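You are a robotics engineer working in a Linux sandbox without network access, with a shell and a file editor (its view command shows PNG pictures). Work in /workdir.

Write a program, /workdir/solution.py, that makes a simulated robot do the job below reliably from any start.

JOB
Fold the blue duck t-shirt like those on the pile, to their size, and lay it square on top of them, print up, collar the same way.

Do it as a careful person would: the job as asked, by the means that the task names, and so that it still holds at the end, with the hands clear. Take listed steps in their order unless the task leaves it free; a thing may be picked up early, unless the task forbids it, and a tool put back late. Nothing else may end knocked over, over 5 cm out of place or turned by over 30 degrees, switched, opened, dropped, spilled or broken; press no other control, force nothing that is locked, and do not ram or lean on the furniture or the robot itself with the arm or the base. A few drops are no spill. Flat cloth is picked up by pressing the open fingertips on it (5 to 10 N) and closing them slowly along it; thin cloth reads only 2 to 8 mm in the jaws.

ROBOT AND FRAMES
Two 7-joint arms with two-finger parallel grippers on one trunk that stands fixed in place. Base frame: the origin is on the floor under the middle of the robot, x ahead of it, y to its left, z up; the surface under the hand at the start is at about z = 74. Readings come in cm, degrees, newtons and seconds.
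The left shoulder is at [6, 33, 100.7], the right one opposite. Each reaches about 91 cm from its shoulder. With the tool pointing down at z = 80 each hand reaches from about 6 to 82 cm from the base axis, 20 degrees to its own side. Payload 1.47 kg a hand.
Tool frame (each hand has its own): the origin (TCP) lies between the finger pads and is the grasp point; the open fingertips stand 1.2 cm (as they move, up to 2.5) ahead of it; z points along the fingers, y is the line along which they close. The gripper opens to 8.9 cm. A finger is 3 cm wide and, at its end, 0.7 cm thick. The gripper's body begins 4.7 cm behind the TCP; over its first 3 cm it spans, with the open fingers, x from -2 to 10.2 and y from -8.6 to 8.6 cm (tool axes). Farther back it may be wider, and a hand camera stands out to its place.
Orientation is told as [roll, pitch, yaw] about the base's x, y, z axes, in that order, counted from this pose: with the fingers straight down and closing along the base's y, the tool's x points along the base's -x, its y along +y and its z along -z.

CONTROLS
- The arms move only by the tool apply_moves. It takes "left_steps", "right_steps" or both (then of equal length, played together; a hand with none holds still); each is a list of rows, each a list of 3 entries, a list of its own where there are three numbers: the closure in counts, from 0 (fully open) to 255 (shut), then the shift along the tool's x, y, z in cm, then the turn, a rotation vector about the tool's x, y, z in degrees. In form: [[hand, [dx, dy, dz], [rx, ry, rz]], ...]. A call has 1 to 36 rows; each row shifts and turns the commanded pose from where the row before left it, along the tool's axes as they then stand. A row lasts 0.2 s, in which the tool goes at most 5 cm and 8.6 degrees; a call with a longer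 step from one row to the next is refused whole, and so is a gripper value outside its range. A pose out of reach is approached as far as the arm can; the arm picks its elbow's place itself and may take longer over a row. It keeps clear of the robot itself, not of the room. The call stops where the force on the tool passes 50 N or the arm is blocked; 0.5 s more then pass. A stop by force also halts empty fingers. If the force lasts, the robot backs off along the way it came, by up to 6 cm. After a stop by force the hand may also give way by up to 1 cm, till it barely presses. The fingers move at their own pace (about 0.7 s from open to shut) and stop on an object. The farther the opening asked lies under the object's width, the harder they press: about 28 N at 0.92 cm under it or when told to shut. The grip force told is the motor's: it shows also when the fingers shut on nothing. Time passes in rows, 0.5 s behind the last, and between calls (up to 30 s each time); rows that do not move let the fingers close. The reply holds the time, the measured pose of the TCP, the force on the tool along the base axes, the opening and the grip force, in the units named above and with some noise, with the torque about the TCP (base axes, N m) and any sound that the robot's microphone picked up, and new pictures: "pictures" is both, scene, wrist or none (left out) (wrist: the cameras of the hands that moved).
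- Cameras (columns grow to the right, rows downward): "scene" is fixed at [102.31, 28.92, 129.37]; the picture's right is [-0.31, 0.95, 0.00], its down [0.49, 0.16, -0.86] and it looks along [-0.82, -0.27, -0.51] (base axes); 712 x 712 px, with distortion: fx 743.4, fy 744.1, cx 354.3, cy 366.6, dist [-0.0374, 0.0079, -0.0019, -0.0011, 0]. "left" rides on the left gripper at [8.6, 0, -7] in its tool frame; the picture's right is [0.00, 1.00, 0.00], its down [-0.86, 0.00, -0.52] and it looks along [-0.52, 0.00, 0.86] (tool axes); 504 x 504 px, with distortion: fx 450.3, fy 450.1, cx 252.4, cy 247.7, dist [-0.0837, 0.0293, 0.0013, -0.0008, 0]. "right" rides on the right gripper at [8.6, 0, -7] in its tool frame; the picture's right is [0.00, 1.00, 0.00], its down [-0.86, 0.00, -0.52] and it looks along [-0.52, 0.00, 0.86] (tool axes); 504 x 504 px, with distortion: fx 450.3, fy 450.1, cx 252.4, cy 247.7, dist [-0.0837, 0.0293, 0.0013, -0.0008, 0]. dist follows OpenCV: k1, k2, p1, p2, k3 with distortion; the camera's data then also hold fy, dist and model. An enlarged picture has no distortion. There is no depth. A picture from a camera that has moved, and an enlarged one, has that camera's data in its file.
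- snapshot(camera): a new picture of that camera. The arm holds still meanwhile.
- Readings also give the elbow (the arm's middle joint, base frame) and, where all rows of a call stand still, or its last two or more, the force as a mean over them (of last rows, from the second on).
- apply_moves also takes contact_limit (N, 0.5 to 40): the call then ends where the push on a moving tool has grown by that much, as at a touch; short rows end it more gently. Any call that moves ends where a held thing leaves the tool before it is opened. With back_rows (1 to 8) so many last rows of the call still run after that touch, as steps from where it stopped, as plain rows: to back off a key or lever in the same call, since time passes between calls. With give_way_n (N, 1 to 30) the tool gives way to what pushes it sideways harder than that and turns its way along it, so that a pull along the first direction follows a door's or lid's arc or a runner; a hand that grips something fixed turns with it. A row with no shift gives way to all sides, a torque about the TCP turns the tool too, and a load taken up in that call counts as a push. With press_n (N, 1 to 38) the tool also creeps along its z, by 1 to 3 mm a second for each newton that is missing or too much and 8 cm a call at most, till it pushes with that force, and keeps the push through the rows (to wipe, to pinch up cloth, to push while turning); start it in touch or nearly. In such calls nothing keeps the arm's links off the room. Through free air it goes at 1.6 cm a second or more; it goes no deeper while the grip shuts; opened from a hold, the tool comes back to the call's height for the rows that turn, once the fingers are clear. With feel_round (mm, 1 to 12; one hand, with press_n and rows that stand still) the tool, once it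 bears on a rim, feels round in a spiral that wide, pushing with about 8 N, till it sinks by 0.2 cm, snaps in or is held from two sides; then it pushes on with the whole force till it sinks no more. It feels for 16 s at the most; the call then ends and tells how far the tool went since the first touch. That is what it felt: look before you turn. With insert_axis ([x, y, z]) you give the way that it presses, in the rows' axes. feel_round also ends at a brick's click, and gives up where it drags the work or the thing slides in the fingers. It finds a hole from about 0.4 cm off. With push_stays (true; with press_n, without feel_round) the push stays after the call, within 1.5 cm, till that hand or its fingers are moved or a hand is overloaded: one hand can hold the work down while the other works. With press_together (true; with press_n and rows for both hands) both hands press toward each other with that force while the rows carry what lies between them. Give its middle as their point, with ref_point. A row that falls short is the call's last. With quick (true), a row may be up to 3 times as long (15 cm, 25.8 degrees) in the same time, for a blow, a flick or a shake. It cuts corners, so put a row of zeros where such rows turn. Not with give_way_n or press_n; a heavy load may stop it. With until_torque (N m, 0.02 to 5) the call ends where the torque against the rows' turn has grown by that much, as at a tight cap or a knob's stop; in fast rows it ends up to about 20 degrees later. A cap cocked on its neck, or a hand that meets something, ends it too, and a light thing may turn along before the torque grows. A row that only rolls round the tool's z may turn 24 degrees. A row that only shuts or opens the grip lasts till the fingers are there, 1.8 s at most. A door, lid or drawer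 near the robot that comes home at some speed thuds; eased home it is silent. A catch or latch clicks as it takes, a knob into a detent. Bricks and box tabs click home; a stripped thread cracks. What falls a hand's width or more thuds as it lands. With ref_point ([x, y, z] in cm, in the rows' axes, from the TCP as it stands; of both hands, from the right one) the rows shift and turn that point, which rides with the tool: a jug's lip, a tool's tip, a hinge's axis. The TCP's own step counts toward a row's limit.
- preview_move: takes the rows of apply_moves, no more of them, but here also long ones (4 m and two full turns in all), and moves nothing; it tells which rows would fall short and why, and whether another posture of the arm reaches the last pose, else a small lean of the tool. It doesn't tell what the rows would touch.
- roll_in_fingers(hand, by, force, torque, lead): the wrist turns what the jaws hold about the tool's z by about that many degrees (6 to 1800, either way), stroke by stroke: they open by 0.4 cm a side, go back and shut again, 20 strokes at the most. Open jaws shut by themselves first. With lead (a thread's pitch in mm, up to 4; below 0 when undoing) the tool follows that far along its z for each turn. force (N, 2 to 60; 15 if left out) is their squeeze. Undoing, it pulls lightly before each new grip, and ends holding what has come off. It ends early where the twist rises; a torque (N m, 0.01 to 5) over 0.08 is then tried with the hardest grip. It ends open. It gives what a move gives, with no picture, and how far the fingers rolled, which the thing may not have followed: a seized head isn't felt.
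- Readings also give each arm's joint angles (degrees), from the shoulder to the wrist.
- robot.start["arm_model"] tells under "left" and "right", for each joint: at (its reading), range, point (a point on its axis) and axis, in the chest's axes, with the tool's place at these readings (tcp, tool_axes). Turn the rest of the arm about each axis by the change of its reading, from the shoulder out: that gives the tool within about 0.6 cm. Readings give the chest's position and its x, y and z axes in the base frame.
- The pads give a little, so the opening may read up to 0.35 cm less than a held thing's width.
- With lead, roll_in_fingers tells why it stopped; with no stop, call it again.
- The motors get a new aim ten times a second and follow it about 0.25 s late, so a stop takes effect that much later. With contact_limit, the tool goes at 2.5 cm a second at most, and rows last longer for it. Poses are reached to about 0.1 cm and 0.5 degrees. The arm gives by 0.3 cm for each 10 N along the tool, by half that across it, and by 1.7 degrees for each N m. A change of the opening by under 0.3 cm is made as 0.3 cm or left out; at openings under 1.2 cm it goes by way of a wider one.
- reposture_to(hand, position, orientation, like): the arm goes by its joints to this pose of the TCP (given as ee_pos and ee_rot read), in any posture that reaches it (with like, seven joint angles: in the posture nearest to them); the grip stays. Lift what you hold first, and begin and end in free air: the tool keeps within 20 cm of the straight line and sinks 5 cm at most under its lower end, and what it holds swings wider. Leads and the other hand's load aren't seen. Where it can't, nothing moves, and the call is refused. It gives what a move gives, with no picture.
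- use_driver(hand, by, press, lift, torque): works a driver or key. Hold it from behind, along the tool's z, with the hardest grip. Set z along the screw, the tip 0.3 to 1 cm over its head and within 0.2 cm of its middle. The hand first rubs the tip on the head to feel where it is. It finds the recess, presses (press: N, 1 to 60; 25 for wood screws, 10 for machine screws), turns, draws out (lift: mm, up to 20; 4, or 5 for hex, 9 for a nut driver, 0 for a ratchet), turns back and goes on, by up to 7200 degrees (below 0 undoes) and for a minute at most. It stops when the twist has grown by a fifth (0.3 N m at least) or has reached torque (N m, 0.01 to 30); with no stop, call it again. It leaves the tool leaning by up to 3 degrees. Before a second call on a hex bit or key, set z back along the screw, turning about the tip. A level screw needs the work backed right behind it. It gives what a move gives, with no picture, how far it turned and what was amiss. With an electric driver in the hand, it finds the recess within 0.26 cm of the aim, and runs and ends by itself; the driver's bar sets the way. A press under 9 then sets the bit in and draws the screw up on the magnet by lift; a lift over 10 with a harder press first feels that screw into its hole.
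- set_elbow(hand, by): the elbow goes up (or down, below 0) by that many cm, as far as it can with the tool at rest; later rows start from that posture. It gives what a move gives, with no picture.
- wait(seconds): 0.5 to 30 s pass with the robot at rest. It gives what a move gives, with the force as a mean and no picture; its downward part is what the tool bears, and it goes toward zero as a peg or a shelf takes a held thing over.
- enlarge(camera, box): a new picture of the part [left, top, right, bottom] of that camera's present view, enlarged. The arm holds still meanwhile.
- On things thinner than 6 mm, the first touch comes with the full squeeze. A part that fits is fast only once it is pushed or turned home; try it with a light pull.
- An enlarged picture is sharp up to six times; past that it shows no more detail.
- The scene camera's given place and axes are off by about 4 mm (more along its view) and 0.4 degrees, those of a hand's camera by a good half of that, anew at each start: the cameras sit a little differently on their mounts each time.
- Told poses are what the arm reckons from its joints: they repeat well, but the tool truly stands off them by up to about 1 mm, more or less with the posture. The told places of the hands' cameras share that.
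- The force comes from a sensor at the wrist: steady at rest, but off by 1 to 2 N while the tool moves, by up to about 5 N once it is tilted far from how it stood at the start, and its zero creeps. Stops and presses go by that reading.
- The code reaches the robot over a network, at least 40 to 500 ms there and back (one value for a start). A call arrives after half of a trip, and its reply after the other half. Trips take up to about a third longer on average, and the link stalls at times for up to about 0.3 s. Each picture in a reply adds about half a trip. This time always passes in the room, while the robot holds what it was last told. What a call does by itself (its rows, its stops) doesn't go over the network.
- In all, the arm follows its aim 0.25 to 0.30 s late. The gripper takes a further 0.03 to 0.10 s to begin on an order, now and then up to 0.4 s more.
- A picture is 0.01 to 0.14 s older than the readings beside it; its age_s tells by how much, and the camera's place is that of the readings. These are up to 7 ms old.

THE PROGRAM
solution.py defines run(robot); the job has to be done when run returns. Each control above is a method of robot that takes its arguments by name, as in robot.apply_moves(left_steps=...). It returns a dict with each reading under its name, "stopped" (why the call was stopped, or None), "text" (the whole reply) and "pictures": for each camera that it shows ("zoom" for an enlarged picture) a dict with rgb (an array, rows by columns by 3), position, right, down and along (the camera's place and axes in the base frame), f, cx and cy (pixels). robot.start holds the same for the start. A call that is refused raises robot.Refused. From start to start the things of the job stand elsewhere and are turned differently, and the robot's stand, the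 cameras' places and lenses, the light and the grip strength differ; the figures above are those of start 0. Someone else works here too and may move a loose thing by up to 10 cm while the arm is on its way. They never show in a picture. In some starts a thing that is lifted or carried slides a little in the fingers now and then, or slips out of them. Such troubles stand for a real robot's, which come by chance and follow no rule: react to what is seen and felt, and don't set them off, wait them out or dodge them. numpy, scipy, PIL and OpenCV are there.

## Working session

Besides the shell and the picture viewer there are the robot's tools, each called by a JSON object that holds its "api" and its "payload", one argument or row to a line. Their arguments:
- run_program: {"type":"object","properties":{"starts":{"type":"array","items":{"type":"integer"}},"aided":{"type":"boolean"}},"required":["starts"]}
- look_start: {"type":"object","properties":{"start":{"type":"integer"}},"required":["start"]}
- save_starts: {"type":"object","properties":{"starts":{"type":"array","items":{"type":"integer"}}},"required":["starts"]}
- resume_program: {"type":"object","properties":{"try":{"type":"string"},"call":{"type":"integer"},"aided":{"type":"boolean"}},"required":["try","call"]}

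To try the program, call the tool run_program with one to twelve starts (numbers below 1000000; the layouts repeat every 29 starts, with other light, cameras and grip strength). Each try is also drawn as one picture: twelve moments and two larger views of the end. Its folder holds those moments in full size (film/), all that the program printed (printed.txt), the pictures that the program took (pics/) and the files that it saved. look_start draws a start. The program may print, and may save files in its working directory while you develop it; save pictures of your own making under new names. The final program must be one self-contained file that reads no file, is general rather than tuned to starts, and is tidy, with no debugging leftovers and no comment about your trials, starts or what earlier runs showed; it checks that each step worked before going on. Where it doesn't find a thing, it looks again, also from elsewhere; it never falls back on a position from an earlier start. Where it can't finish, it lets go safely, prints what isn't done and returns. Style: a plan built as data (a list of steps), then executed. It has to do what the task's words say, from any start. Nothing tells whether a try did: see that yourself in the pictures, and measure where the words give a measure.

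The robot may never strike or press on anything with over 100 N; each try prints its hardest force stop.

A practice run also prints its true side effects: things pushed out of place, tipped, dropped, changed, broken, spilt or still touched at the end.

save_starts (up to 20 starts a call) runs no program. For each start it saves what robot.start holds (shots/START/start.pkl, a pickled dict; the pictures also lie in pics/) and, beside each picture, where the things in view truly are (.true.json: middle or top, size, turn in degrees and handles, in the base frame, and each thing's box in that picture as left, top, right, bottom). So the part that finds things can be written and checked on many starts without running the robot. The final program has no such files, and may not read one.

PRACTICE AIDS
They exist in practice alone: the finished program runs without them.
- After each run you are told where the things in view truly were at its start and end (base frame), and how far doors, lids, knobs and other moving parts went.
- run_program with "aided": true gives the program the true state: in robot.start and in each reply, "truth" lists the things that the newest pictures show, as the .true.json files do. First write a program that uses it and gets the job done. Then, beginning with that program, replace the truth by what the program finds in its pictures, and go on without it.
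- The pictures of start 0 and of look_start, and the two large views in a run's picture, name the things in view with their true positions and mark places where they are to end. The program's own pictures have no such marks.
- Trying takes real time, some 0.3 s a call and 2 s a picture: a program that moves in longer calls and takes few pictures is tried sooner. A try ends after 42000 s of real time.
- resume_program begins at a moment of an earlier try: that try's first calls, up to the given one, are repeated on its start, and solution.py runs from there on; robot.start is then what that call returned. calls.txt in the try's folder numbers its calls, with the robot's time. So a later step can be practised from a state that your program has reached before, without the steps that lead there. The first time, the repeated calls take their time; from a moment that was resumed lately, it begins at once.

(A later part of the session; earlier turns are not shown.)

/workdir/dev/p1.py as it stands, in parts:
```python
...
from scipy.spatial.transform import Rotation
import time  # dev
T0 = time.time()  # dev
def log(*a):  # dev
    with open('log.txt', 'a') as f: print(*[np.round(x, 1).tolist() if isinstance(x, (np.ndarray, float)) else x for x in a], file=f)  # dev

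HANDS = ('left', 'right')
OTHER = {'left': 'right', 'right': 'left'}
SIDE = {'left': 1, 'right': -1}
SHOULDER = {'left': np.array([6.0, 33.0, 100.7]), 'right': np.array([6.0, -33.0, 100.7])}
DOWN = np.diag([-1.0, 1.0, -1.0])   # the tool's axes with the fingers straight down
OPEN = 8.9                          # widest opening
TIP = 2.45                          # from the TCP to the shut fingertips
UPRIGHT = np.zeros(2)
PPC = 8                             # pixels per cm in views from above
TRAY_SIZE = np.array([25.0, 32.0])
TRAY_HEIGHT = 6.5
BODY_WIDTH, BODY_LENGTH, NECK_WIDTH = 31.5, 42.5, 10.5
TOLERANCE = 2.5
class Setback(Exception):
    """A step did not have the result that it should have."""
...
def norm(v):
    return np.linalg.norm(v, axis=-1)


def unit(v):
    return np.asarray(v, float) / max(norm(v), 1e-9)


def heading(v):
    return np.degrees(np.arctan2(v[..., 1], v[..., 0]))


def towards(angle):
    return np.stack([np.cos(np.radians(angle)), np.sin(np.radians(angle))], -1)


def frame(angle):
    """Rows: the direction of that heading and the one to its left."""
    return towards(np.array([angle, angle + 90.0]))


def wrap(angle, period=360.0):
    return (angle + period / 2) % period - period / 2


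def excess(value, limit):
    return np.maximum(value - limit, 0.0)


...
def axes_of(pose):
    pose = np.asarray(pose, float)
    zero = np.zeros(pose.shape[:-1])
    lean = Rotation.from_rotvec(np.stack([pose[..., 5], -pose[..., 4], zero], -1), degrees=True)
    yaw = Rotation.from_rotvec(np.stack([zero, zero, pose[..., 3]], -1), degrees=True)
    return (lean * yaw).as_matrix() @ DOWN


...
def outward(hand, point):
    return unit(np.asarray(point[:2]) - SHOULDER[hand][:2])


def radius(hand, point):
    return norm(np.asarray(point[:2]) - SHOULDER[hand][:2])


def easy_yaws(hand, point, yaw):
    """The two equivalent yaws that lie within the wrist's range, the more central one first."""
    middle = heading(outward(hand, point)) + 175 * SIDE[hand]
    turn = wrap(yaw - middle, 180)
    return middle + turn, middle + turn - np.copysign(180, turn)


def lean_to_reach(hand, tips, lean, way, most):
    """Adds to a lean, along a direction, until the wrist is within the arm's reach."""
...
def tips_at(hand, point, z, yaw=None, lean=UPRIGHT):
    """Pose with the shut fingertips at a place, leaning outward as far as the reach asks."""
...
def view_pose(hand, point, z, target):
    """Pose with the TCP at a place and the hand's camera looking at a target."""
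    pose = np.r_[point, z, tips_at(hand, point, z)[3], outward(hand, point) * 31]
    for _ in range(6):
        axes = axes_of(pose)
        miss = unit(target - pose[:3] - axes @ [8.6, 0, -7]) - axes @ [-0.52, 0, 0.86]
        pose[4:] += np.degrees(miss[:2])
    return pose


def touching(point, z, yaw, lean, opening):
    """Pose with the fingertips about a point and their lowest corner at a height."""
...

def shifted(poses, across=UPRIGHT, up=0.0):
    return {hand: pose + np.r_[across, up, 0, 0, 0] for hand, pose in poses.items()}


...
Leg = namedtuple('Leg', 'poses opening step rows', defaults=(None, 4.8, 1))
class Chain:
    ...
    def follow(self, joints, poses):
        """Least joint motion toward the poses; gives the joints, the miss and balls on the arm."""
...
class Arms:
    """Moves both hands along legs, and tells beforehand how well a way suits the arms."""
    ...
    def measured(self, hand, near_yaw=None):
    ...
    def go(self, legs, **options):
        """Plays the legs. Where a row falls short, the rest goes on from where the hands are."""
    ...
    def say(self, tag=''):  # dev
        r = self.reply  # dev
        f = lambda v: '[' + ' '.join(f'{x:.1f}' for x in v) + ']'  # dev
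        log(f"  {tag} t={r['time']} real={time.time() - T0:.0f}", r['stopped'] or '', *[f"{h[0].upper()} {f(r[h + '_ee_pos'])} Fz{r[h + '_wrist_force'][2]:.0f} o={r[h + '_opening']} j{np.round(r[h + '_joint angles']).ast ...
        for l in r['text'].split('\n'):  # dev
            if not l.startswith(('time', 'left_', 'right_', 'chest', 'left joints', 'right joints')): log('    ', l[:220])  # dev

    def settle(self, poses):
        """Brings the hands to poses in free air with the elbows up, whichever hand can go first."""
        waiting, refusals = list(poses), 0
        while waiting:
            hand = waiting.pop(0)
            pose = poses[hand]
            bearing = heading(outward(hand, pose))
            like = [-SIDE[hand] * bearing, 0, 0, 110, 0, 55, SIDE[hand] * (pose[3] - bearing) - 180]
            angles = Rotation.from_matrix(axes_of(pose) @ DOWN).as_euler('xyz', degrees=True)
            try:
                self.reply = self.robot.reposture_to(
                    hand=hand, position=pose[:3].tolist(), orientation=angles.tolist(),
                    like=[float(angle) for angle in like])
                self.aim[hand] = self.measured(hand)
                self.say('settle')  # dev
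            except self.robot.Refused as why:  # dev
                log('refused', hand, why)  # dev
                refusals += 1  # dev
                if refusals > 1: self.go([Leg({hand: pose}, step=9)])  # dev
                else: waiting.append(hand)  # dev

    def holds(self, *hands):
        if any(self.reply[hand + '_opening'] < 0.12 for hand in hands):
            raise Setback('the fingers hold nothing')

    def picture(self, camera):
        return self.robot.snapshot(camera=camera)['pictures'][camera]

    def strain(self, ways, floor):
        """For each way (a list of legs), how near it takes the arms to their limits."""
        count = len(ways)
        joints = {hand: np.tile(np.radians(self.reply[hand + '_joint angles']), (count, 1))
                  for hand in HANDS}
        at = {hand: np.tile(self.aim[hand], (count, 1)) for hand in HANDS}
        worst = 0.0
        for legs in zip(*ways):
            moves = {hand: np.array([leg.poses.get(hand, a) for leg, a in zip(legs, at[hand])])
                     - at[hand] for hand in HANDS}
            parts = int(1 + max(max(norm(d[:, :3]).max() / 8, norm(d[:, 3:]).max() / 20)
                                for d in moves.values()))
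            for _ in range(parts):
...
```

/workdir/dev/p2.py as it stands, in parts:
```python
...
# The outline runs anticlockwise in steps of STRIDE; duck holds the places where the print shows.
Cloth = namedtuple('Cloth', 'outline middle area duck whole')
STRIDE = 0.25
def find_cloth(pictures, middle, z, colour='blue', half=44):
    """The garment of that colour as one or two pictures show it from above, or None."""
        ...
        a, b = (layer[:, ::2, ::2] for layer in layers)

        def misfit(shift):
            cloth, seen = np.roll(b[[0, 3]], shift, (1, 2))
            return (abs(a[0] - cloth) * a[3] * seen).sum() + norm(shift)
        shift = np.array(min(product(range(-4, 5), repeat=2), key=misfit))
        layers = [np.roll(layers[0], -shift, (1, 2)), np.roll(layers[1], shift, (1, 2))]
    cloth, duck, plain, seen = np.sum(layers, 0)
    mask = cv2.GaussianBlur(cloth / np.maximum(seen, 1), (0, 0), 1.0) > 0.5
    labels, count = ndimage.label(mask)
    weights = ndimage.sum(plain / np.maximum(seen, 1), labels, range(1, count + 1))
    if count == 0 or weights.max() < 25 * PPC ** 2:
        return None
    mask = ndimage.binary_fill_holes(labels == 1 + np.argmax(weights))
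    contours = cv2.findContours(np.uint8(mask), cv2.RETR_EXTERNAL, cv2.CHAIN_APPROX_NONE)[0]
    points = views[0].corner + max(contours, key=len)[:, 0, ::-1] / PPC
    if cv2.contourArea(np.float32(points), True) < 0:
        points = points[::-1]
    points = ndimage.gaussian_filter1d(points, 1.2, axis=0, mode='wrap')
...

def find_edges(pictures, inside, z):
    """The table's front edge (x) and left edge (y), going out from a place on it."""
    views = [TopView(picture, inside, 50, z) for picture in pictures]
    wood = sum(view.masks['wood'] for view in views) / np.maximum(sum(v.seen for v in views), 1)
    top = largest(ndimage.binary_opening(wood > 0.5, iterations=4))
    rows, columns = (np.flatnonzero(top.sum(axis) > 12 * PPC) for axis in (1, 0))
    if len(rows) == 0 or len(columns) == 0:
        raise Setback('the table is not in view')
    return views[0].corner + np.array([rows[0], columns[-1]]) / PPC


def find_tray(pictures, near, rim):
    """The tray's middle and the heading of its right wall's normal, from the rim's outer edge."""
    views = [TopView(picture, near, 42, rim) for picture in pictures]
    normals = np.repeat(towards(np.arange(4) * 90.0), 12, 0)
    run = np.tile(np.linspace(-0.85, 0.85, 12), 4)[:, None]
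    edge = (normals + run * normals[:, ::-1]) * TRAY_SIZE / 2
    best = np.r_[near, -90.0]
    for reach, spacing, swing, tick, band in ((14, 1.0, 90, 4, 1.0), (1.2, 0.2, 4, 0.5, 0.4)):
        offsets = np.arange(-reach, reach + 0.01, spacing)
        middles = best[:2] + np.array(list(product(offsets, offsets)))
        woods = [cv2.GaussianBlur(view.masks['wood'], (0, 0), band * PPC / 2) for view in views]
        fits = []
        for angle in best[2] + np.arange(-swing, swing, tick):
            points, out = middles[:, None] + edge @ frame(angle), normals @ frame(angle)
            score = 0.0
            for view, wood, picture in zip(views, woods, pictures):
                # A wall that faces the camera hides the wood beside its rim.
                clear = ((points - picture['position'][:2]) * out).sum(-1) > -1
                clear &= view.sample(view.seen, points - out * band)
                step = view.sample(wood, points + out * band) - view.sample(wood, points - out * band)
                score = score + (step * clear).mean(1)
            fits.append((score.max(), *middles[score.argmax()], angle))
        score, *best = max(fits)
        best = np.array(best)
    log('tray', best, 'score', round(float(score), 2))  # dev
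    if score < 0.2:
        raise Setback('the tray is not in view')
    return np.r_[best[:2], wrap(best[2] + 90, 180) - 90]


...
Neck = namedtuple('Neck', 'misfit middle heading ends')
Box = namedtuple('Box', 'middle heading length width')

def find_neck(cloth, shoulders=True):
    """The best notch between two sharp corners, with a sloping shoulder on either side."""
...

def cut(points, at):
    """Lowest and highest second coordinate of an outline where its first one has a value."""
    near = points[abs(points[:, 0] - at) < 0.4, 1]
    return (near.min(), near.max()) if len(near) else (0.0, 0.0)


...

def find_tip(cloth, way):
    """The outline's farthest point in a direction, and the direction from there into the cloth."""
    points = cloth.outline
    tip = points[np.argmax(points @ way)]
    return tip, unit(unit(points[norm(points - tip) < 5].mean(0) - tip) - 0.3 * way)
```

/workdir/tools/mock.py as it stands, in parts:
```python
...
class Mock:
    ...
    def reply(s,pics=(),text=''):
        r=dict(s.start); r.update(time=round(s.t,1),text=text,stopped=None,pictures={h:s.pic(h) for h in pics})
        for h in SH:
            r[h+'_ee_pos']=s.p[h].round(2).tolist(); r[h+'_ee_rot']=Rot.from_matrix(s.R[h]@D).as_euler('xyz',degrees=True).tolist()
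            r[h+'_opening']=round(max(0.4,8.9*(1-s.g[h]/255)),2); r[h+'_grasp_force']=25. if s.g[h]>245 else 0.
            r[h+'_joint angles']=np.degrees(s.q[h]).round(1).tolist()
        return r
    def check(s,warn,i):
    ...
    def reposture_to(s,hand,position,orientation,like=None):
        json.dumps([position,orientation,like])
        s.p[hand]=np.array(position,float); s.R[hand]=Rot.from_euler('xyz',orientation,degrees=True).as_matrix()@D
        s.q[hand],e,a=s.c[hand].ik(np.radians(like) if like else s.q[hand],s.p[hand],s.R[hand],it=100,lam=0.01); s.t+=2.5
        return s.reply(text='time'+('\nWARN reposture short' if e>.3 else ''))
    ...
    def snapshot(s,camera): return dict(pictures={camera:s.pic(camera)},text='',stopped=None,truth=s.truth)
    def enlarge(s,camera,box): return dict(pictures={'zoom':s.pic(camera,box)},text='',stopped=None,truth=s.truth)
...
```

View /workdir/tmp/a.png

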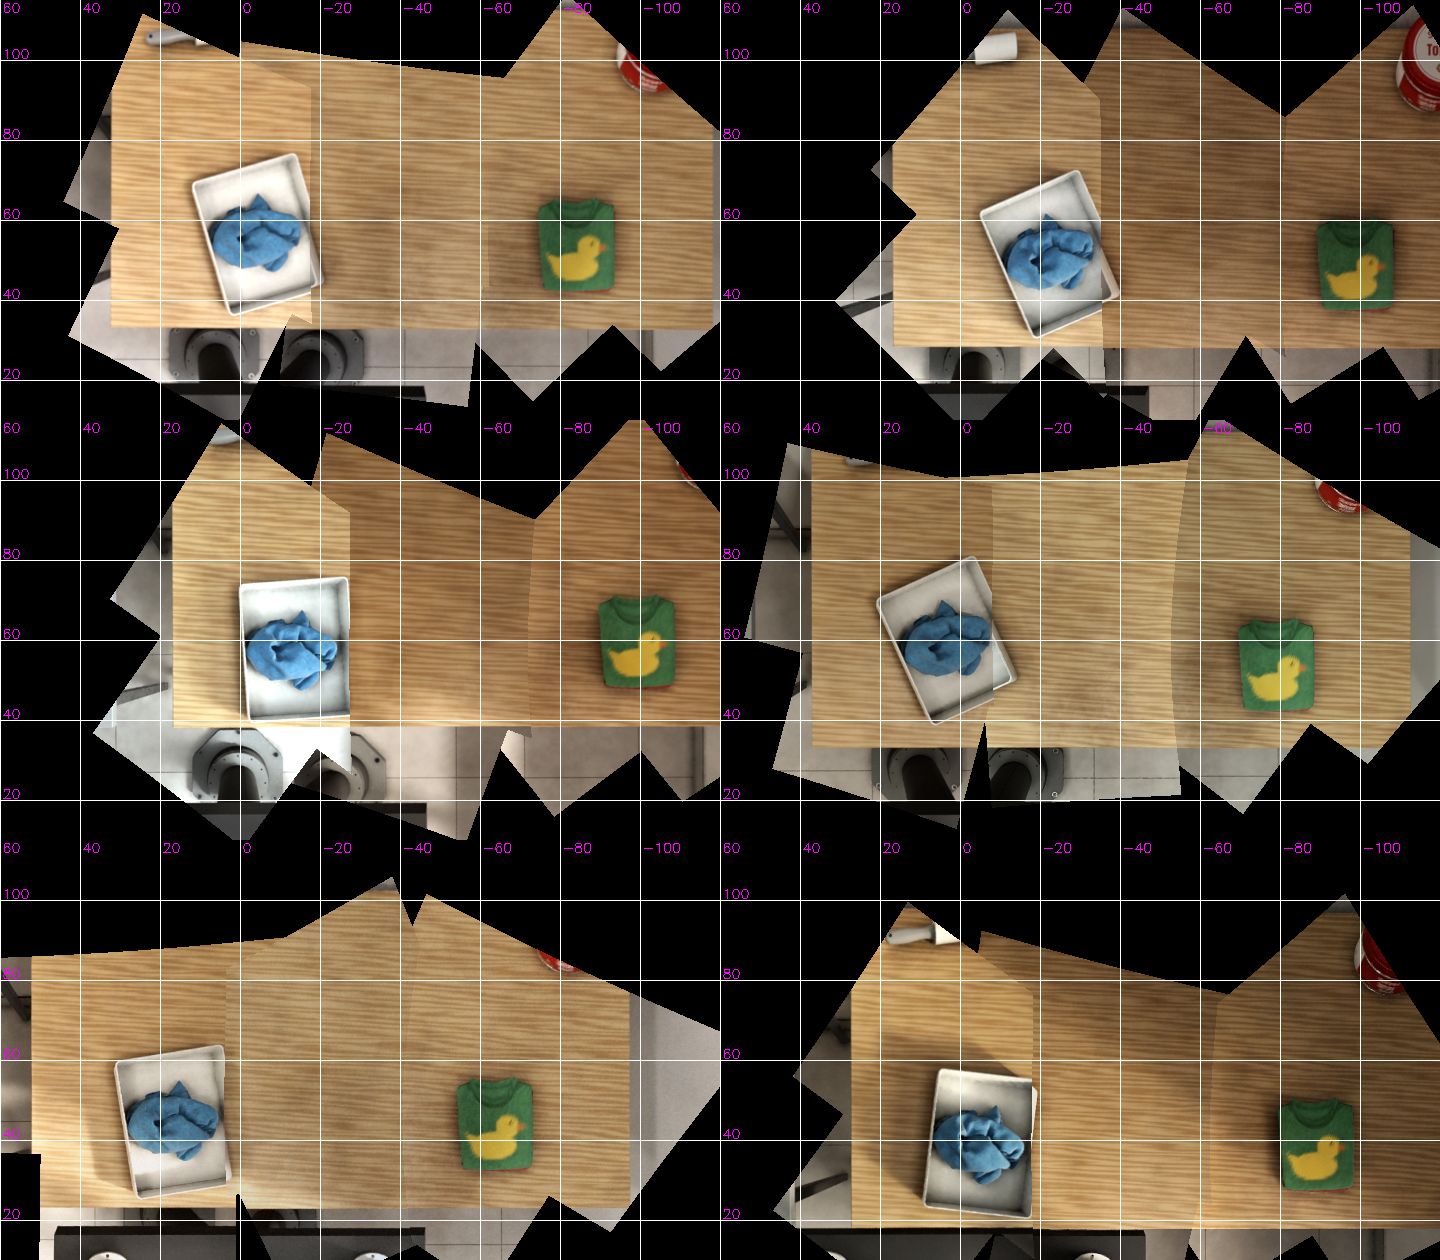

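```bash
cd /workdir; python3 - <<'E'
import re
p=open('dev/p1.py').read()
def rep(s,a,b):
    assert s.count(a)==1,(s.count(a),a)
    return s.replace(a,b)
p=rep(p,'''    pose = np.r_[point, z, tips_at(hand, point, z)[3], outward(hand, point) * 31]
''','''    out, farthest = outward(hand, point), 14 + np.sqrt(61 ** 2 - (z - 83.4) ** 2)
    point = SHOULDER[hand][:2] + out * np.clip(radius(hand, point), 38, farthest)
    pose = np.r_[point, z, heading(out) + 180 * SIDE[hand], out * 31]
''')
p=rep(p,'''    """Pose with the TCP at a place and the hand's camera looking at a target."""''','''    """Pose with the TCP as near a place as it gets, and the hand's camera looking at a target."""''')
p=rep(p,'''def shifted(poses''','''def hover(hand, pose, z):
    """A pose in free air over another one, drawn back toward the hand's own side."""
    back = outward(hand, pose) * np.clip(radius(hand, pose) - 45, 0, 12)
    return tips_at(hand, pose[:2] - back + [0, 5 * SIDE[hand]], z, pose[3])


def elbow_up(hand, pose):
    """Joint angles near which the arm stands upright in the plane through a pose."""
    bearing = heading(outward(hand, pose))
    return np.array([-SIDE[hand] * bearing, 0, 0, 110, 0, 55, SIDE[hand] * (pose[3] - bearing) - 180])


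def shifted(poses''')
a=p.index('    def settle(self'); b=p.index('    def holds(self')
p=p[:a]+'''    def settle(self, poses):
        """Brings the hands to poses in free air with the elbows up, whichever can go first."""
        waiting, refusals = list(poses), 0
        while waiting and refusals < 2:
            hand = waiting.pop(0)
            turn = Rotation.from_matrix(axes_of(poses[hand]) @ DOWN).as_euler('xyz', degrees=True)
            try:
                self.reply = self.robot.reposture_to(
                    hand=hand, position=poses[hand][:3].tolist(), orientation=turn.tolist(),
                    like=elbow_up(hand, poses[hand]).tolist())
                self.aim[hand] = self.measured(hand)
                self.say('settle')  # dev
            except self.robot.Refused:
                log('refused', hand, poses[hand], sys.exc_info()[1])  # dev
                refusals += 1
                waiting.append(hand)
        if waiting:
            self.go([Leg({hand: poses[hand] for hand in waiting})])

    def holding(self):
        return [hand for hand in HANDS
                if self.opening[hand] == 0 and self.reply[hand + '_opening'] > 0.12]

    def check_hold(self, hands):
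        if set(hands) - set(self.holding()):
            raise Setback('the fingers hold nothing')

    def picture(self, camera):
        return self.robot.snapshot(camera=camera)['pictures'][camera]

    def strain(self, ways, floor):
        """How near each way takes the arms to their limits; its first leg is where they settle."""
        joints, at, worst = {}, {}, 0.0
        for hand, chain in self.chains.items():
            at[hand] = np.array([way[0].poses.get(hand, self.aim[hand]) for way in ways])
            joints[hand] = np.radians([elbow_up(hand, pose) for pose in at[hand]])
            for _ in range(3):
                joints[hand] = chain.follow(joints[hand], at[hand])[0]
        for legs in zip(*ways):
            moves = {hand: np.array([leg.poses.get(hand, a) for leg, a in zip(legs, at[hand])])
                     - at[hand] for hand in HANDS}
            parts = int(1 + max(max(norm(d[:, :3]).max() / 8, norm(d[:, 3:]).max() / 20)
                                for d in moves.values()))
            for _ in range(parts):
                faults, balls = [], {}
                for hand, chain in self.chains.items():
                    at[hand] = at[hand] + moves[hand] / parts
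                    before = joints[hand]
                    joints[hand], miss, balls[hand] = chain.follow(before, at[hand])
                    middles, sizes = balls[hand]
                    room = np.minimum(joints[hand] - chain.limits[:, 0],
                                      chain.limits[:, 1] - joints[hand]).min(1)
                    post = middles[:, 9:] - SHOULDER[hand]
                    post[..., 2] = excess(post[..., 2], 0)
                    faults += [6 * excess(miss, 0.8), excess(14, np.degrees(room)) / 2,
                               excess(32, np.degrees(joints[hand][:, 3])) / 3,
                               excess(np.degrees(abs(joints[hand] - before)).max(1), 25) / 6,
                               excess(5, np.degrees(joints[hand][:, 5])) / 10,
                               3 * excess(floor(middles) + 1 + sizes, middles[..., 2]).max(1),
                               2 * excess(10, (norm(post) - sizes[9:]).min(1))]
                (a, a_size), (b, b_size) = balls.values()
                gap = (norm(a[:, :, None] - b[:, None]) - a_size[:, None] - b_size).min((1, 2))
                worst = np.maximum(worst, faults + [excess(6, gap) + 4 * excess(2.5, gap)])
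        self.worst = worst  # dev
        return worst.sum(0)

    def choose(self, options, build, floor):
        """Rehearses the cheapest options (cost, arguments of build...) and gives the best one."""
        options = sorted(options, key=lambda option: option[0])
        best_cost, best = np.inf, None
        for first in range(0, min(len(options), 720), 120):
            batch = options[first:first + 120]
            if batch[0][0] > best_cost - 3:
                break
            ways = [sum(build(*option[1:]), []) for option in batch]
            costs = self.strain(ways, floor) + [option[0] for option in batch]
            if costs.min() < best_cost:
                best_cost, best = costs.min(), batch[costs.argmin()]
                why = {int(k): round(float(v), 1) for k, v in enumerate(self.worst[:, costs.argmin()]) if v > 0.3}  # dev
        if best: log('choose', build.__qualname__.split('.')[1], len(options), first, 'cost', float(best[0]), 'strain', float(best_cost - best[0]), why, *best[1:])  # dev
        if best is None or best_cost - best[0] > 30:
            raise Setback('the arms cannot reach that')
        return best[1:]


'''
p=rep(p,'import time  # dev','import sys, time  # dev')
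open('dev/p1.py','w').write(p)

p=open('dev/p2.py').read()
p=rep(p,'''    mask = cv2.GaussianBlur(cloth / np.maximum(seen, 1), (0, 0), 1.0) > 0.5
''','''    mask = cv2.GaussianBlur(cloth / np.maximum(seen, 1), (0, 0), 1.0) > 0.5
    mask = ndimage.binary_closing(mask, iterations=PPC // 2)
''')
p=rep(p,"'outline middle area duck whole'","'outline middle area duck whole'")
p=rep(p,'''    if score < 0.2:''','''    if score < 0.15 * len(views):''')
a=p.index('def cut(points'); b=p.index('def find_tip(')
p=p[:a]+'''def cuts(points, stations):
    """Where an outline crosses given values of its first coordinate: lowest and highest second."""
    near = abs(points[:, 0] - np.asarray(stations)[:, None]) < 0.4
    low = np.where(near, points[:, 1], np.inf).min(1)
    high = np.where(near, points[:, 1], -np.inf).max(1)
    return np.where(near.any(1), [low, high], 0.0)


def find_box(cloth, about):
    """The rectangle along a folded garment's sides, with its heading near a given one."""
    steps = np.roll(cloth.outline, -6, 0) - np.roll(cloth.outline, 6, 0)
    angle = about
    for window in (35, 15, 8):
        off = wrap(heading(steps) - angle, 90)
        angle += np.mean(off[abs(off) < window]) if (abs(off) < window).any() else 0
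    points = cloth.outline @ frame(angle).T
    first, last = points.min(0), points.max(0)
    stations = first + np.linspace(0.15, 0.85, 15)[:, None] * (last - first)
    right, left = np.median(cuts(points, stations[:, 0]), 1)
    low = np.array([np.median(cuts(points[:, ::-1], stations[:, 1])[0]), right])
    high = np.array([np.percentile(points[:, 0], 99), left])
    return Box((low + high) / 2 @ frame(angle), angle, *(high - low),
               max(*(last - high), *(low - first)), cloth.area / np.prod(high - low))


def find_hem(cloth, neck, front):
    """The hem's right and left corner if the shirt lies flat with its sleeves out, else None.

    What hangs over the table's front edge is left out of the measure.
    """
    def on_table(up, across):
        places = neck.middle + np.stack(np.broadcast_arrays(up, across), -1) @ frame(angle)
        return places[..., 0] > front + 1
    angle, down, half = neck.heading, -np.array([27.0, 30, 33, 36]), BODY_WIDTH / 2
    for _ in range(3):
        points = (cloth.outline - neck.middle) @ frame(angle).T
        sides = cuts(points, down)
        known = on_table(down, sides)
        if not known.any():
            return None
        middles = (sides + [[half], [-half]])[known]
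        angle -= np.degrees(np.arctan2(middles.mean(), -down.mean()))
    across = middles.mean() + np.array([-12, -8, -4, 0, 4, 8, 12])
    ends = cuts(points[:, ::-1], across)[0]
    hem = on_table(ends, across)
    sleeves = points[(points[:, 0] > -23) & (points[:, 0] < -5), 1]
    log('flat', float(angle), 'skew', float(wrap(angle - neck.heading)), 'sides', sides, known.sum(), 'ends', ends, hem.sum(), 'sleeves', np.array([sleeves.min(), sleeves.max()]) if len(sleeves) else None)  # dev
    if (hem.sum() < 3 or abs(ends[hem] + BODY_LENGTH).max() > 3.5
            or abs(middles - middles.mean()).max() > 1.8 or abs(wrap(angle - neck.heading)) > 15
            or any(side * sleeves[np.argmax(side * sleeves)] < half + 1
                   and on_table(-14, side * (half + 2)) for side in (-1, 1))):
        return None
    corners = middles.mean() + np.array([-half, half])
    line = np.polyfit(across[hem], ends[hem], 1)
    return neck.middle + np.stack([np.polyval(line, corners), corners], 1) @ frame(angle)


'''+p[b:]
p=rep(p,'''Box = namedtuple('Box', 'middle heading length width')''','''# bulge is how far anything sticks out of the rectangle, fill the share of it that is covered.
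Box = namedtuple('Box', 'middle heading length width bulge fill')''')
p=rep(p,'''def find_edges(''','''def find_height(pictures, middle, z, colour):
    """How high a garment's print lies, from two pictures of it; z is a first guess."""
    ducks = [find_cloth([picture], middle, z, colour).duck.mean(0) for picture in pictures]
    slopes = [(picture['position'][:2] - duck) / (picture['position'][2] - z)
              for picture, duck in zip(pictures, ducks)]
    parallax = slopes[0] - slopes[1]
    return z + (ducks[1] - ducks[0]) @ parallax / (parallax @ parallax)


def find_edges(''')
open('dev/p2.py','w').write(p)
E
cat > dev/p3.py <<'E'
# ---------------------------------------------------------------- handling cloth

# Where the open fingertips are set down, and how far they draw along while they shut.
Spot = namedtuple('Spot', 'point yaw lean draw', defaults=(UPRIGHT, np.zeros(2)))
# A place of the fingertips while laying: cm along the way (the last is about 0), cm over the
# ground, degrees that the fingers trail, and the longest row.
Station = namedtuple('Station', 'along height trail step', defaults=(0, 4.8))

LAY_DIAGONAL = [Station(-30, 33.5), Station(0, 2.5, 0, 6)]
LAY_FLAT = [Station(-42, 38.5), Station(-11, 9, 15, 5.5), Station(0, 1.5, 25, 4.6)]
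# The far side goes down on the way out; the way back lays the middle over it.
LAY_SIDES = [Station(3.2, 35), Station(-15.8, 15), Station(-22.8, 8, 0, 3.5), Station(-22.8, 8),
             Station(-18.8, 12), Station(-13.8, 13.5), Station(-2.8, 4.5, 16), Station(0, 1.3, 20, 2.5)]
LAY_HALF = [Station(-19, 21), Station(-3, 4, 12), Station(0, 1.6, 15, 2.5)]
LAY_PACKET = [Station(-17.4, 26), Station(-17.4, 20), Station(-13.4, 15.5, 4, 3),
              Station(-3.4, 4.5, 22, 3), Station(0, 1.3, 28, 2.5)]
# The opened fingers brush on along the ground, which lays the pinched ridge flat.
SWEEP = [Station(0.3, 0.1), Station(1.2, 0.3), Station(4.5, 0.3, 0, 2), Station(5.5, 8)]


def pinch(spots, z, opening):
    """Legs that come from free air, set the open fingers on the cloth and shut them along it."""
    def at(part):
        return {hand: touching(spot.point + spot.draw * part / 5, z + 0.11 * (part % 2),
                               spot.yaw, leans[hand], opening * (1 - part / 5))
                for hand, spot in spots.items()}
    leans = {}
    for hand, spot in spots.items():
        # Only a lean along the fingers' width keeps both of them on the cloth.
        share = towards(spot.yaw) @ outward(hand, spot.point)
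        leans[hand] = lean_to_reach(hand, np.r_[spot.point, z + 3], spot.lean,
                                    towards(spot.yaw) * np.sign(share), 50 * abs(share))
    down = at(0)
    return [Leg({hand: hover(hand, pose, z + 20) for hand, pose in down.items()}),
            Leg(shifted(down, up=5), opening), Leg(shifted(down, up=1), step=4), Leg(down, rows=2),
            *[Leg(at(part), opening * (1 - part / 5)) for part in range(1, 6)]]


class Hold:
    """How the hands stand to the cloth they hold: a place, yaw and lean each, in its own frame."""

    def __init__(self, **grips):
        self.grips = grips

    def at(self, middle, angle, z, lean=UPRIGHT):
        axes, poses = frame(angle), {}
        for hand, (offset, yaw, own_lean) in self.grips.items():
            tips, wanted = np.r_[middle + offset @ axes, z], own_lean @ axes + lean
            if len(self.grips) == 1:
                # Cloth that hangs from one hand stays straight only under a forward lean.
                wanted = lean_to_reach(hand, tips, wanted, axes[0], 50 - wanted @ axes[0])
            poses[hand] = tips_at(hand, tips, z, angle + yaw, wanted)
        return poses

    def lift(self, start, angle, ground, end, end_angle, z, step=8):
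        """Legs that raise the cloth and take it to where it is to hang."""
        return [Leg(self.at(start + (end - start) * done, angle + (end_angle - angle) * done,
                            ground + (z - ground) * risen), step=step if done else 4.8)
                for done, risen in ((0, 0.35), (0.15, 0.8), (0.4, 1), (0.7, 1), (1, 1))]

    def lay(self, end, angle, way, ground, stations):
        """Legs that lower the hanging cloth along a way, let it go and rise into free air."""
        last = stations[-1]
        brush = [Station(s.along, s.height + last.height, last.trail, s.step) for s in SWEEP]
        legs = [Leg(self.at(end + way * s.along, angle, ground + s.height, -way * s.trail),
                    3.0 if i >= len(stations) else None, s.step)
                for i, s in enumerate(stations + brush)][1:]
        clear = {hand: hover(hand, pose, ground + 20) for hand, pose in legs[-1].poses.items()}
        return legs + [Leg(clear)]

    def carry(self, start, angle, ground, end, end_angle, way, end_ground, stations, step=8):
        hang = end + way * stations[0].along
        return (self.lift(start, angle, ground, hang, end_angle, end_ground + stations[0].height, step),
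                self.lay(end, end_angle, way, end_ground, stations))


def stretch(hand, points):
    """How far places lie outside the ring in which a hand works well on the table."""
    distance = norm(points - SHOULDER[hand][:2])
    return excess(distance, 66) + excess(40, distance)


def easy_yaw(hand, start, yaw, end, turn):
    """Of a yaw and its opposite, the one that leaves the wrist most room before and after a turn."""
    return easy_yaws(hand, (start + end) / 2, yaw + turn / 2)[0] - turn / 2


# ---------------------------------------------------------------- the job

class Job:
    """The steps of the job and their checks."""

    CREASE = 8.2    # from the shirt's middle line to a side fold

    def __init__(self, robot):
        self.arms = Arms(robot)
        self.table = 74.0
        self.front = self.left = None       # the table's edges
        self.tray = self.tray_home = None   # x, y and heading
        self.pile = self.pile_top = None
        self.place = self.heading = None    # where the shirt should be, and its collar's heading
        self.shirt = self.neck = self.hem = self.box = None
        self.face_down = False

    # -- the room to work in

    @property
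    def right(self):
        return self.tray[1] + TRAY_SIZE[0] / 2

    def floor(self, points):
        return self.table + TRAY_HEIGHT * (points[..., 1] < self.right + 3)

    def overhang(self, points):
        """For each place: how far it lies over the front edge, and beyond the room's sides."""
        return (excess(self.front + 1, points[..., 0]),
                excess(points[..., 1], self.left - 1) + excess(self.right + 3, points[..., 1]))

    def grid(self, near, far, spacing=4):
        """Places on the free part of the table."""
        return np.array(list(product(np.arange(self.front + near, self.front + far, spacing),
                                     np.arange(self.right + 10, self.left - 8, spacing))))

    def rest(self, hand):
        return {hand: tips_at(hand, [36, 42 * SIDE[hand]], self.table + 36)}

    # -- looking

    def pictures(self, place, height):
        """Pictures of a place from above, by each hand that is near enough."""
        hands = HANDS if place[1] > -40 else ['right']
        poses = self.rest('left')
        for hand in hands:
            point = place + [-6, 15 * SIDE[hand] * (len(hands) - 1)]
            poses[hand] = view_pose(hand, point, self.table + height, np.r_[place, self.table])
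        self.arms.settle(poses)
        self.arms.go([Leg(poses, OPEN)])
        return [self.arms.picture(hand) for hand in hands]

    def look(self, height=50, thickness=0.4):
        """Finds the shirt; where it is not wholly in view, looks again, then elsewhere."""
        places = [self.place, np.array([self.front + 25, self.left - 35]), self.tray[:2],
                  self.pile.middle]
        for attempt in range(6):
            ground = self.pile_top if norm(places[0] - self.pile.middle) < 10 else self.table
            pictures = self.pictures(places[0], max(height, 58) if attempt else height)
            self.shirt = find_cloth(pictures, places[0], ground + thickness)
            if self.shirt is None:
                places = places[1:] + places[:1]
                continue
            self.place = places[0] = self.shirt.middle
            log('look', self.place, 'area', round(self.shirt.area), 'duck', len(self.shirt.duck) // PPC ** 2, self.shirt.whole)  # dev
            if self.shirt.whole or attempt:
                return
        raise Setback('the shirt is not in view')

    def survey(self):
        """Finds the table's edges, the tray with the shirt, and the pile."""
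        for y in (0, -25, 20):
            middle = np.array([52.0, y])
            poses = {hand: view_pose(hand, middle + [-10, 19 * SIDE[hand]], self.table + 61,
                                     np.r_[middle + [0, 15 * SIDE[hand]], self.table])
                     for hand in HANDS}
            self.arms.settle(poses)
            pictures = [self.arms.picture(hand) for hand in HANDS]
            shirt = find_cloth(pictures, middle, self.table + 4)
            if shirt is not None:
                break
        else:
            raise Setback('the shirt is not in view')
        self.place = shirt.middle
        self.tray = find_tray(pictures, shirt.middle, self.table + TRAY_HEIGHT)
        self.front, self.left = find_edges(pictures, shirt.middle, self.table)
        log('edges', self.front, self.left)  # dev
        for offset in (-80, -55, -105):
            if self.find_pile(shirt.middle + [0, offset]):
                return
        raise Setback('the pile is not in view')

    def find_pile(self, near):
        """Measures the top shirt of the pile; its print lies toward the fold, off the collar."""
        z, pictures = self.table + 4, []
        for offset, height in (([-5, 15], 54), ([0, 16], 36), ([-12, -8], 36)):
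            self.arms.settle({'right': view_pose('right', near + offset, self.table + height,
                                                 np.r_[near, z])})
            pictures.append(self.arms.picture('right'))
            top = find_cloth(pictures[-1:], near, z, 'green')
            if top is None or len(top.duck) < 25 * PPC ** 2:
                return False
            near = top.middle
        self.pile_top = find_height(pictures[1:], near, z, 'green')
        top = find_cloth(pictures[1:], near, self.pile_top, 'green')
        self.pile = find_box(top, heading(top.middle - top.duck.mean(0)))
        log('pile', float(self.pile_top), *self.pile[:4], round(self.pile.bulge, 2), round(self.pile.fill, 2))  # dev
        self.pile_top = 78.3  # dev
        top = find_cloth(pictures[1:], near, self.pile_top, 'green')  # dev
        self.pile = find_box(top, heading(top.middle - top.duck.mean(0)))  # dev
        log('pile at 78.3', *self.pile[:4])  # dev
        return top.whole

    # -- the tray

    def slide_tray(self, goal):
        """Takes the tray by its right wall and slides it; gives the place that it came from."""
        arms, rim = self.arms, self.table + TRAY_HEIGHT

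        def grip(tray, yaw):
            wall = tray[:2] + towards(tray[2]) * (TRAY_SIZE[0] / 2 - 0.2)
            return {'right': np.r_[wall, rim - 0.8, yaw, UPRIGHT]}
        for _ in range(3):
            pictures = self.pictures(self.tray[:2], 56)
            self.tray = find_tray(pictures, self.tray[:2], rim)
            start = grip(self.tray, self.tray[2] - 90)
            arms.settle({'right': hover('right', start['right'], rim + 16)})
            arms.go([Leg(shifted(start, up=5), 4.8)])
            arms.go([Leg(start)], contact_limit=8)
            if not arms.reply['stopped']:
                arms.go([Leg(start, 0.0)])
            if arms.holding() and norm(arms.reply['right_wrist_force'][:2]) < 15:
                break
            arms.go([Leg({'right': arms.aim['right']}, 4.8), Leg(shifted(start, up=16))])
        else:
            raise Setback('the fingers did not get the wall of the tray')
        origin, end = self.tray, grip(goal, goal[2] - 90)
        arms.settle(self.rest('left'))
        arms.go([Leg(shifted(start, up=0.3)), Leg(shifted(end, up=0.3)), Leg(end), Leg(end, 4.8),
                 Leg(shifted(end, up=8)), Leg({'right': hover('right', end['right'], rim + 16)})])
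        self.tray = find_tray(self.pictures(goal[:2], 48), goal[:2], rim)
        return origin

    def park_tray(self):
        goal = np.array([max(min(self.tray[0], 57), self.front + 16),
                         max(self.pile.middle[1] + 31, -60), -90])
        origin = self.slide_tray(goal)
        if self.tray_home is None:
            self.tray_home = origin
        self.place = self.tray[:2]
        if norm(self.tray[:2] - goal[:2]) > 4:
            raise Setback('the tray did not come along')
        self.arms.settle({'right': tips_at('right', [45, self.right + 16], self.table + 20)})  # dev
        self.arms.go([Leg({'right': tips_at('right', [48, self.right + 16], self.table + 2)}, 0.0)])  # dev
        self.arms.go([Leg({'right': tips_at('right', [48, self.right + 16], self.table - 1.5)}, step=0.3)], contact_limit=4)  # dev
        log('touch', round(self.arms.reply['right_ee_pos'][2] - TIP, 2), self.arms.reply['right_wrist_force'])  # dev
        self.arms.go([Leg({'right': tips_at('right', [48, self.right + 16], self.table + 20)})])  # dev

    def return_tray(self):
        self.slide_tray(self.tray_home)
        if (norm(self.tray[:2] - self.tray_home[:2]) > 2.5
                or abs(wrap(self.tray[2] - self.tray_home[2], 180)) > 10):
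            raise Setback('the tray is not back in its place')

    # -- from a heap to a flat shirt

    def grab(self):
        """Takes the shirt by its middle with the nearer hand; gives that hand."""
        arms = self.arms
        for depth in (4.8, 2.5, 0.6):
            in_tray = norm(self.place - self.tray[:2]) < 14
            self.look(42, 6 if in_tray else 1)
            point, outline = self.shirt.middle, self.shirt.outline
            if cv2.pointPolygonTest(np.float32(outline), tuple(map(float, point)), True) < 2:
                edge = outline[np.argmin(norm(outline - point))]
                point = find_tip(outline[norm(outline - edge) < 5], unit(point - edge))[0]
            hand = min(HANDS, key=lambda hand: radius(hand, point))
            z = (self.table + depth if in_tray else self.table + 0.1
                 if norm(point - self.pile.middle) > 14 else self.pile_top + 0.5)
            legs = pinch({hand: Spot(point, easy_yaws(hand, point, 0)[0])}, z, 6.5)
            arms.settle({**self.rest(OTHER[hand]), **legs[0].poses})
            arms.go(legs[1:4] + [legs[-1]])
            if arms.holding():
                return hand
            arms.go([legs[1], legs[0]])
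        raise Setback('the fingers did not get the shirt')

    def lay_rope(self, hand, height):
        """Hangs the shirt from one hand and lowers it stretched out toward that hand's side."""
        arms, other, side = self.arms, OTHER[hand], SIDE[hand]
        x = np.clip(self.front + 22, 48, 56)
        end = (max(self.right + 10, -32) if hand == 'right'
               else np.clip(self.right + 50, 22, self.left + 3))
        start = end - side * (height - 14) / 0.85
        here, yaw = arms.aim[hand], arms.aim[hand][3]
        point = here[:2] + np.clip([x - 3, start] - here[:2], -6, 6)
        wait = {other: tips_at(other, [36, side * min(side * start - 32, -42)], self.table + 40)}
        view = view_pose(other, np.array([x - 8, start - 3 * side]), self.table + 46,
                         np.array([x, start + 12 * side, self.table]))
        arms.go([Leg({hand: tips_at(hand, point, self.table + height - 10, yaw), **wait}, step=9),
                 Leg({hand: tips_at(hand, [x - 3, start], self.table + height, yaw)}, step=8),
                 Leg({other: wait[other]}, OPEN, rows=2)])
        arms.check_hold([hand])
        self.place = np.array([x, (start + end) / 2])
        arms.go([Leg({hand: tips_at(hand, [x, end], self.table + 14, yaw), other: view}, step=8)],
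                pictures='wrist')
        arms.check_hold([hand])
        return arms.reply['pictures'][other]

    def take_tip(self, hand, picture):
        """Pinches the end of the rope that lies farthest from the other hand."""
        arms, way = self.arms, np.array([0, SIDE[hand]])
        view = arms.aim[hand]
        for depth in (2.6, 3.6):
            rope = find_cloth([picture], self.place, self.table + 0.5)
            if rope is None:
                raise Setback('the shirt is not in view')
            tip, inward = find_tip(rope.outline, way)
            yaw = 270 * SIDE[hand] + np.clip(wrap(heading(inward) - heading(-way)), -40, 40)
            log('tip', hand, tip, inward)  # dev
            legs = pinch({hand: Spot(tip + inward * depth, yaw)}, self.table + 0.05, 5.5)
            arms.go([legs[1]._replace(step=12)])
            arms.go(legs[2:])
            if hand in arms.holding():
                return
            arms.go([legs[1], Leg({hand: view}, OPEN, 12)])
            picture = arms.picture(hand)
        raise Setback('the fingers did not get the end of the shirt')

    def shake_out(self):
        """Passes the shirt from end to end till it hangs by two far corners, and lays it down."""
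        arms = self.arms
        hand = self.grab()
        for passes in range(5):
            picture = self.lay_rope(hand, 53 if passes else 47)
            self.take_tip(OTHER[hand], picture)
            span = norm(arms.aim['left'][:3] - arms.aim['right'][:3])
            log('span', float(span))  # dev
            if passes and span > 31 or passes == 4:
                break
            arms.go([Leg({hand: arms.aim[hand]}, 5.0, rows=2)])
            hand = OTHER[hand]
        hold = Hold(**{hand: (np.array([0, SIDE[hand] * (span + 1) / 2]),
                              90 * round(arms.aim[hand][3] / 90), UPRIGHT) for hand in HANDS})
        end = np.array([max(self.front + 2, 36), np.clip(-5, self.right + 26, self.left - 24)])
        hang, down = LAY_DIAGONAL
        back = np.array([-1.0, 0])
        arms.go([Leg(hold.at(end - 22 * back, 0, self.table + hang.height), step=8),
                 Leg(hold.at(end + hang.along * back, 0, self.table + hang.height), rows=3)])
        arms.check_hold(HANDS)
        laid = hold.at(end, 0, self.table + down.height)
        apart = {hand: hover(hand, pose, self.table + 20) for hand, pose in laid.items()}
        arms.go([Leg(laid, step=down.step), Leg(shifted(laid, up=0.2), 5.4, rows=2), Leg(apart, step=8)])
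        self.place, self.face_down = end - 14 * back, False
        self.look()

    def shoulder(self, side, reach):
        """A place on a shoulder's edge, the edge's outward normal, and how far out it lies."""
        outline, corner = self.shirt.outline, self.neck.ends[side > 0]
        for out in np.arange(reach, 3.9, -0.5):
            count = int(out / STRIDE)
            edge = outline[(corner + side * np.arange(6, count + 7)) % len(outline)]
            if np.ptp(edge @ towards(heading(edge[-1] - edge[0]) + 90)) < 0.9:
                break
        return edge[-7], heading(side * (edge[-1] - edge[-13])) - 90, out

    def spread(self):
        """Lifts the shirt by its shoulders and lays it out flat, print up."""
        flat = self.shirt.area > 1150
        edges = {side: self.shoulder(side, 9.5 if flat else 7.5) for side in (-1, 1)}
        (right, _, right_out), (left, _, left_out) = edges.values()
        span = NECK_WIDTH + 0.89 * (right_out + left_out) - 2
        angle = heading(left - right) - 90
        start = (left + right) / 2 - 2.2 * towards(angle)
        flip = 180 * self.face_down
        log('shoulders', left, right, edges[1][1:], edges[-1][1:], 'span', float(span), 'flip', flip)  # dev

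        def build(left_side, turn, end, wrists):
            spots, grips = {}, {}
            for hand, wrist in zip(HANDS, wrists):
                side = left_side * SIDE[hand]
                point, normal, _ = edges[side]
                slope = wrap(normal - angle)
                yaw = easy_yaws(hand, (point + end) / 2, angle + 90 + (turn + slope) / 2)[wrist]
                yaw -= (turn + slope) / 2
                spots[hand] = Spot(point - 1.2 * towards(normal), yaw + slope,
                                   draw=-1.4 * towards(normal))
                grips[hand] = np.array([0, side * span / 2]), yaw - angle, np.array([0, -side * 16])
            return (pinch(spots, self.table + 0.05, 4.0),
                    *Hold(**grips).carry(start, angle, self.table, end, angle + turn,
                                         towards(angle + turn + flip), self.table, LAY_FLAT))
        options, ends = [], self.grid(4, 56)
        for left_side, slant in product((1, -1), range(-60, 61, 15)):
            abreast = 90 - 90 * left_side
            crossed = wrap(angle - abreast)
            if abs(crossed) > 115:
                continue
            axes = frame(abreast + slant + flip)

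            def at(up, across):
                return ends + np.array([up, across]) @ axes
            costs = excess(abs(crossed), 60) / 10 + abs(slant) / 30
            for hand in HANDS:
                across = left_side * SIDE[hand] * span / 2 * (-1 if flip else 1)
                costs = costs + 0.5 * stretch(hand, at(4, across)) + 0.2 * stretch(hand, at(-42, across))
            for side in (-1, 1):
                for point, weight in ((at(-38, 16 * side), 0.4), (at(-10, 22 * side), 0.3),
                                      (at(3, 8 * side), 3)):
                    over, beyond = self.overhang(point)
                    costs += weight * over + 0.03 * over ** 2 + beyond
                costs += self.overhang(at(-42, 16 * side))[1]
            costs += np.min([3 * self.overhang(at(-40, 11 * side))[0]
                             + 0.3 * stretch(hand, at(-36, 8 * side))
                             + 0.3 * stretch(OTHER[hand], at(1, 8 * side))
                             for side, hand in product((-1, 1), HANDS)], 0)
            options += [(costs[i] + sum(wrists), left_side, slant - crossed, ends[i], wrists)
                        for i in np.argsort(costs)[:16] for wrists in product((0, 1), repeat=2)]
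        choice = self.arms.choose(options, build, self.floor)
        self.heading = angle + choice[1] + flip
        self.perform(build(*choice), choice[2] - 17 * towards(self.heading))
        self.look(54)
        self.face_down = len(self.shirt.duck) < 15 * PPC ** 2

    # -- folding

    def perform(self, stages, place):
        """Pinches, lifts and lays, checking the hold in between."""
        arms, (take, lift, lay) = self.arms, stages
        arms.settle(take[0].poses)
        arms.go(take[1:])
        arms.check_hold(take[0].poses)
        self.place = place
        arms.go(lift + [lift[-1]])
        arms.check_hold(take[0].poses)
        self.arms.picture('scene')  # dev
        arms.go(lay)

    def fold_sides(self):
        """Lifts the shirt along one side fold, so that this side hangs under; laying it down
        out and back puts the other side under too."""
        axes = frame(heading(self.neck.middle - self.hem.mean(0)))
        creases = {side: (self.neck.middle + np.array([-3, side * self.CREASE]) @ axes,
                          self.hem.mean(0) + side * self.CREASE * unit(self.hem[1] - self.hem[0])
                          + 2 * axes[0]) for side in (-1, 1)}

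        def build(side, upper, end_angle, middle):
            top, bottom = creases[side]
            angle = end_angle + wrap(heading(top - bottom) - 90 * SIDE[upper]) + 90 * SIDE[upper] - end_angle
            half = norm(top - bottom) / 2 + 0.25
            way = towards(end_angle + 90 * side)
            end = middle + way * (self.CREASE - 2.2)
            spots, grips = {}, {}
            for hand, point, along in ((upper, top, half), (OTHER[upper], bottom, -half)):
                yaw = easy_yaw(hand, point, angle, end + along * towards(end_angle), end_angle - angle)
                spots[hand] = Spot(point, yaw)
                grips[hand] = np.array([along, 0]), yaw - angle, UPRIGHT
            return (pinch(spots, self.table + 0.05, 5.0),
                    *Hold(**grips).carry((top + bottom) / 2, angle, self.table, end, end_angle, way,
                                         self.table, LAY_SIDES))
        options, middles = [], self.grid(14, 44, 3)
        for side, upper, slant in product((-1, 1), HANDS, (30, 40, 50, 60)):
            top, bottom = creases[side]
            crossed = abs(wrap(heading(top - bottom) - 90 * SIDE[upper]))
            if crossed > 115 or min(top[0], bottom[0]) < self.front + 2:
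                continue
            end_angle = slant * SIDE[upper]

            def at(up, across):
                return middles + np.array([up, across * side]) @ frame(end_angle)
            costs = (excess(crossed, 60) / 10 + 0.4 * stretch(upper, top)
                     + 0.4 * stretch(OTHER[upper], bottom) + abs(slant - 45) / 15)
            for hand, up in ((upper, 19), (OTHER[upper], -19)):
                costs = costs + 0.5 * stretch(hand, at(up, 10)) + 0.3 * stretch(hand, at(up, -17))
                costs += 0.5 * excess(norm(middles - SHOULDER[hand][:2]), 62)
                costs += sum(sum(self.overhang(at(up * 1.15, across))) for across in (-9, 9))
                costs += 0.5 * self.overhang(at(up, -24))[1]
            options += [(costs[i], side, upper, end_angle, middles[i]) for i in np.argsort(costs)[:24]]
        choice = self.arms.choose(options, build, self.floor)
        self.heading = choice[2]
        self.perform(build(*choice), choice[3])
        self.look(46, 0.8)

    def fold_half(self):
        """Lifts the strip across its middle and lays it down with the collar's half on top."""
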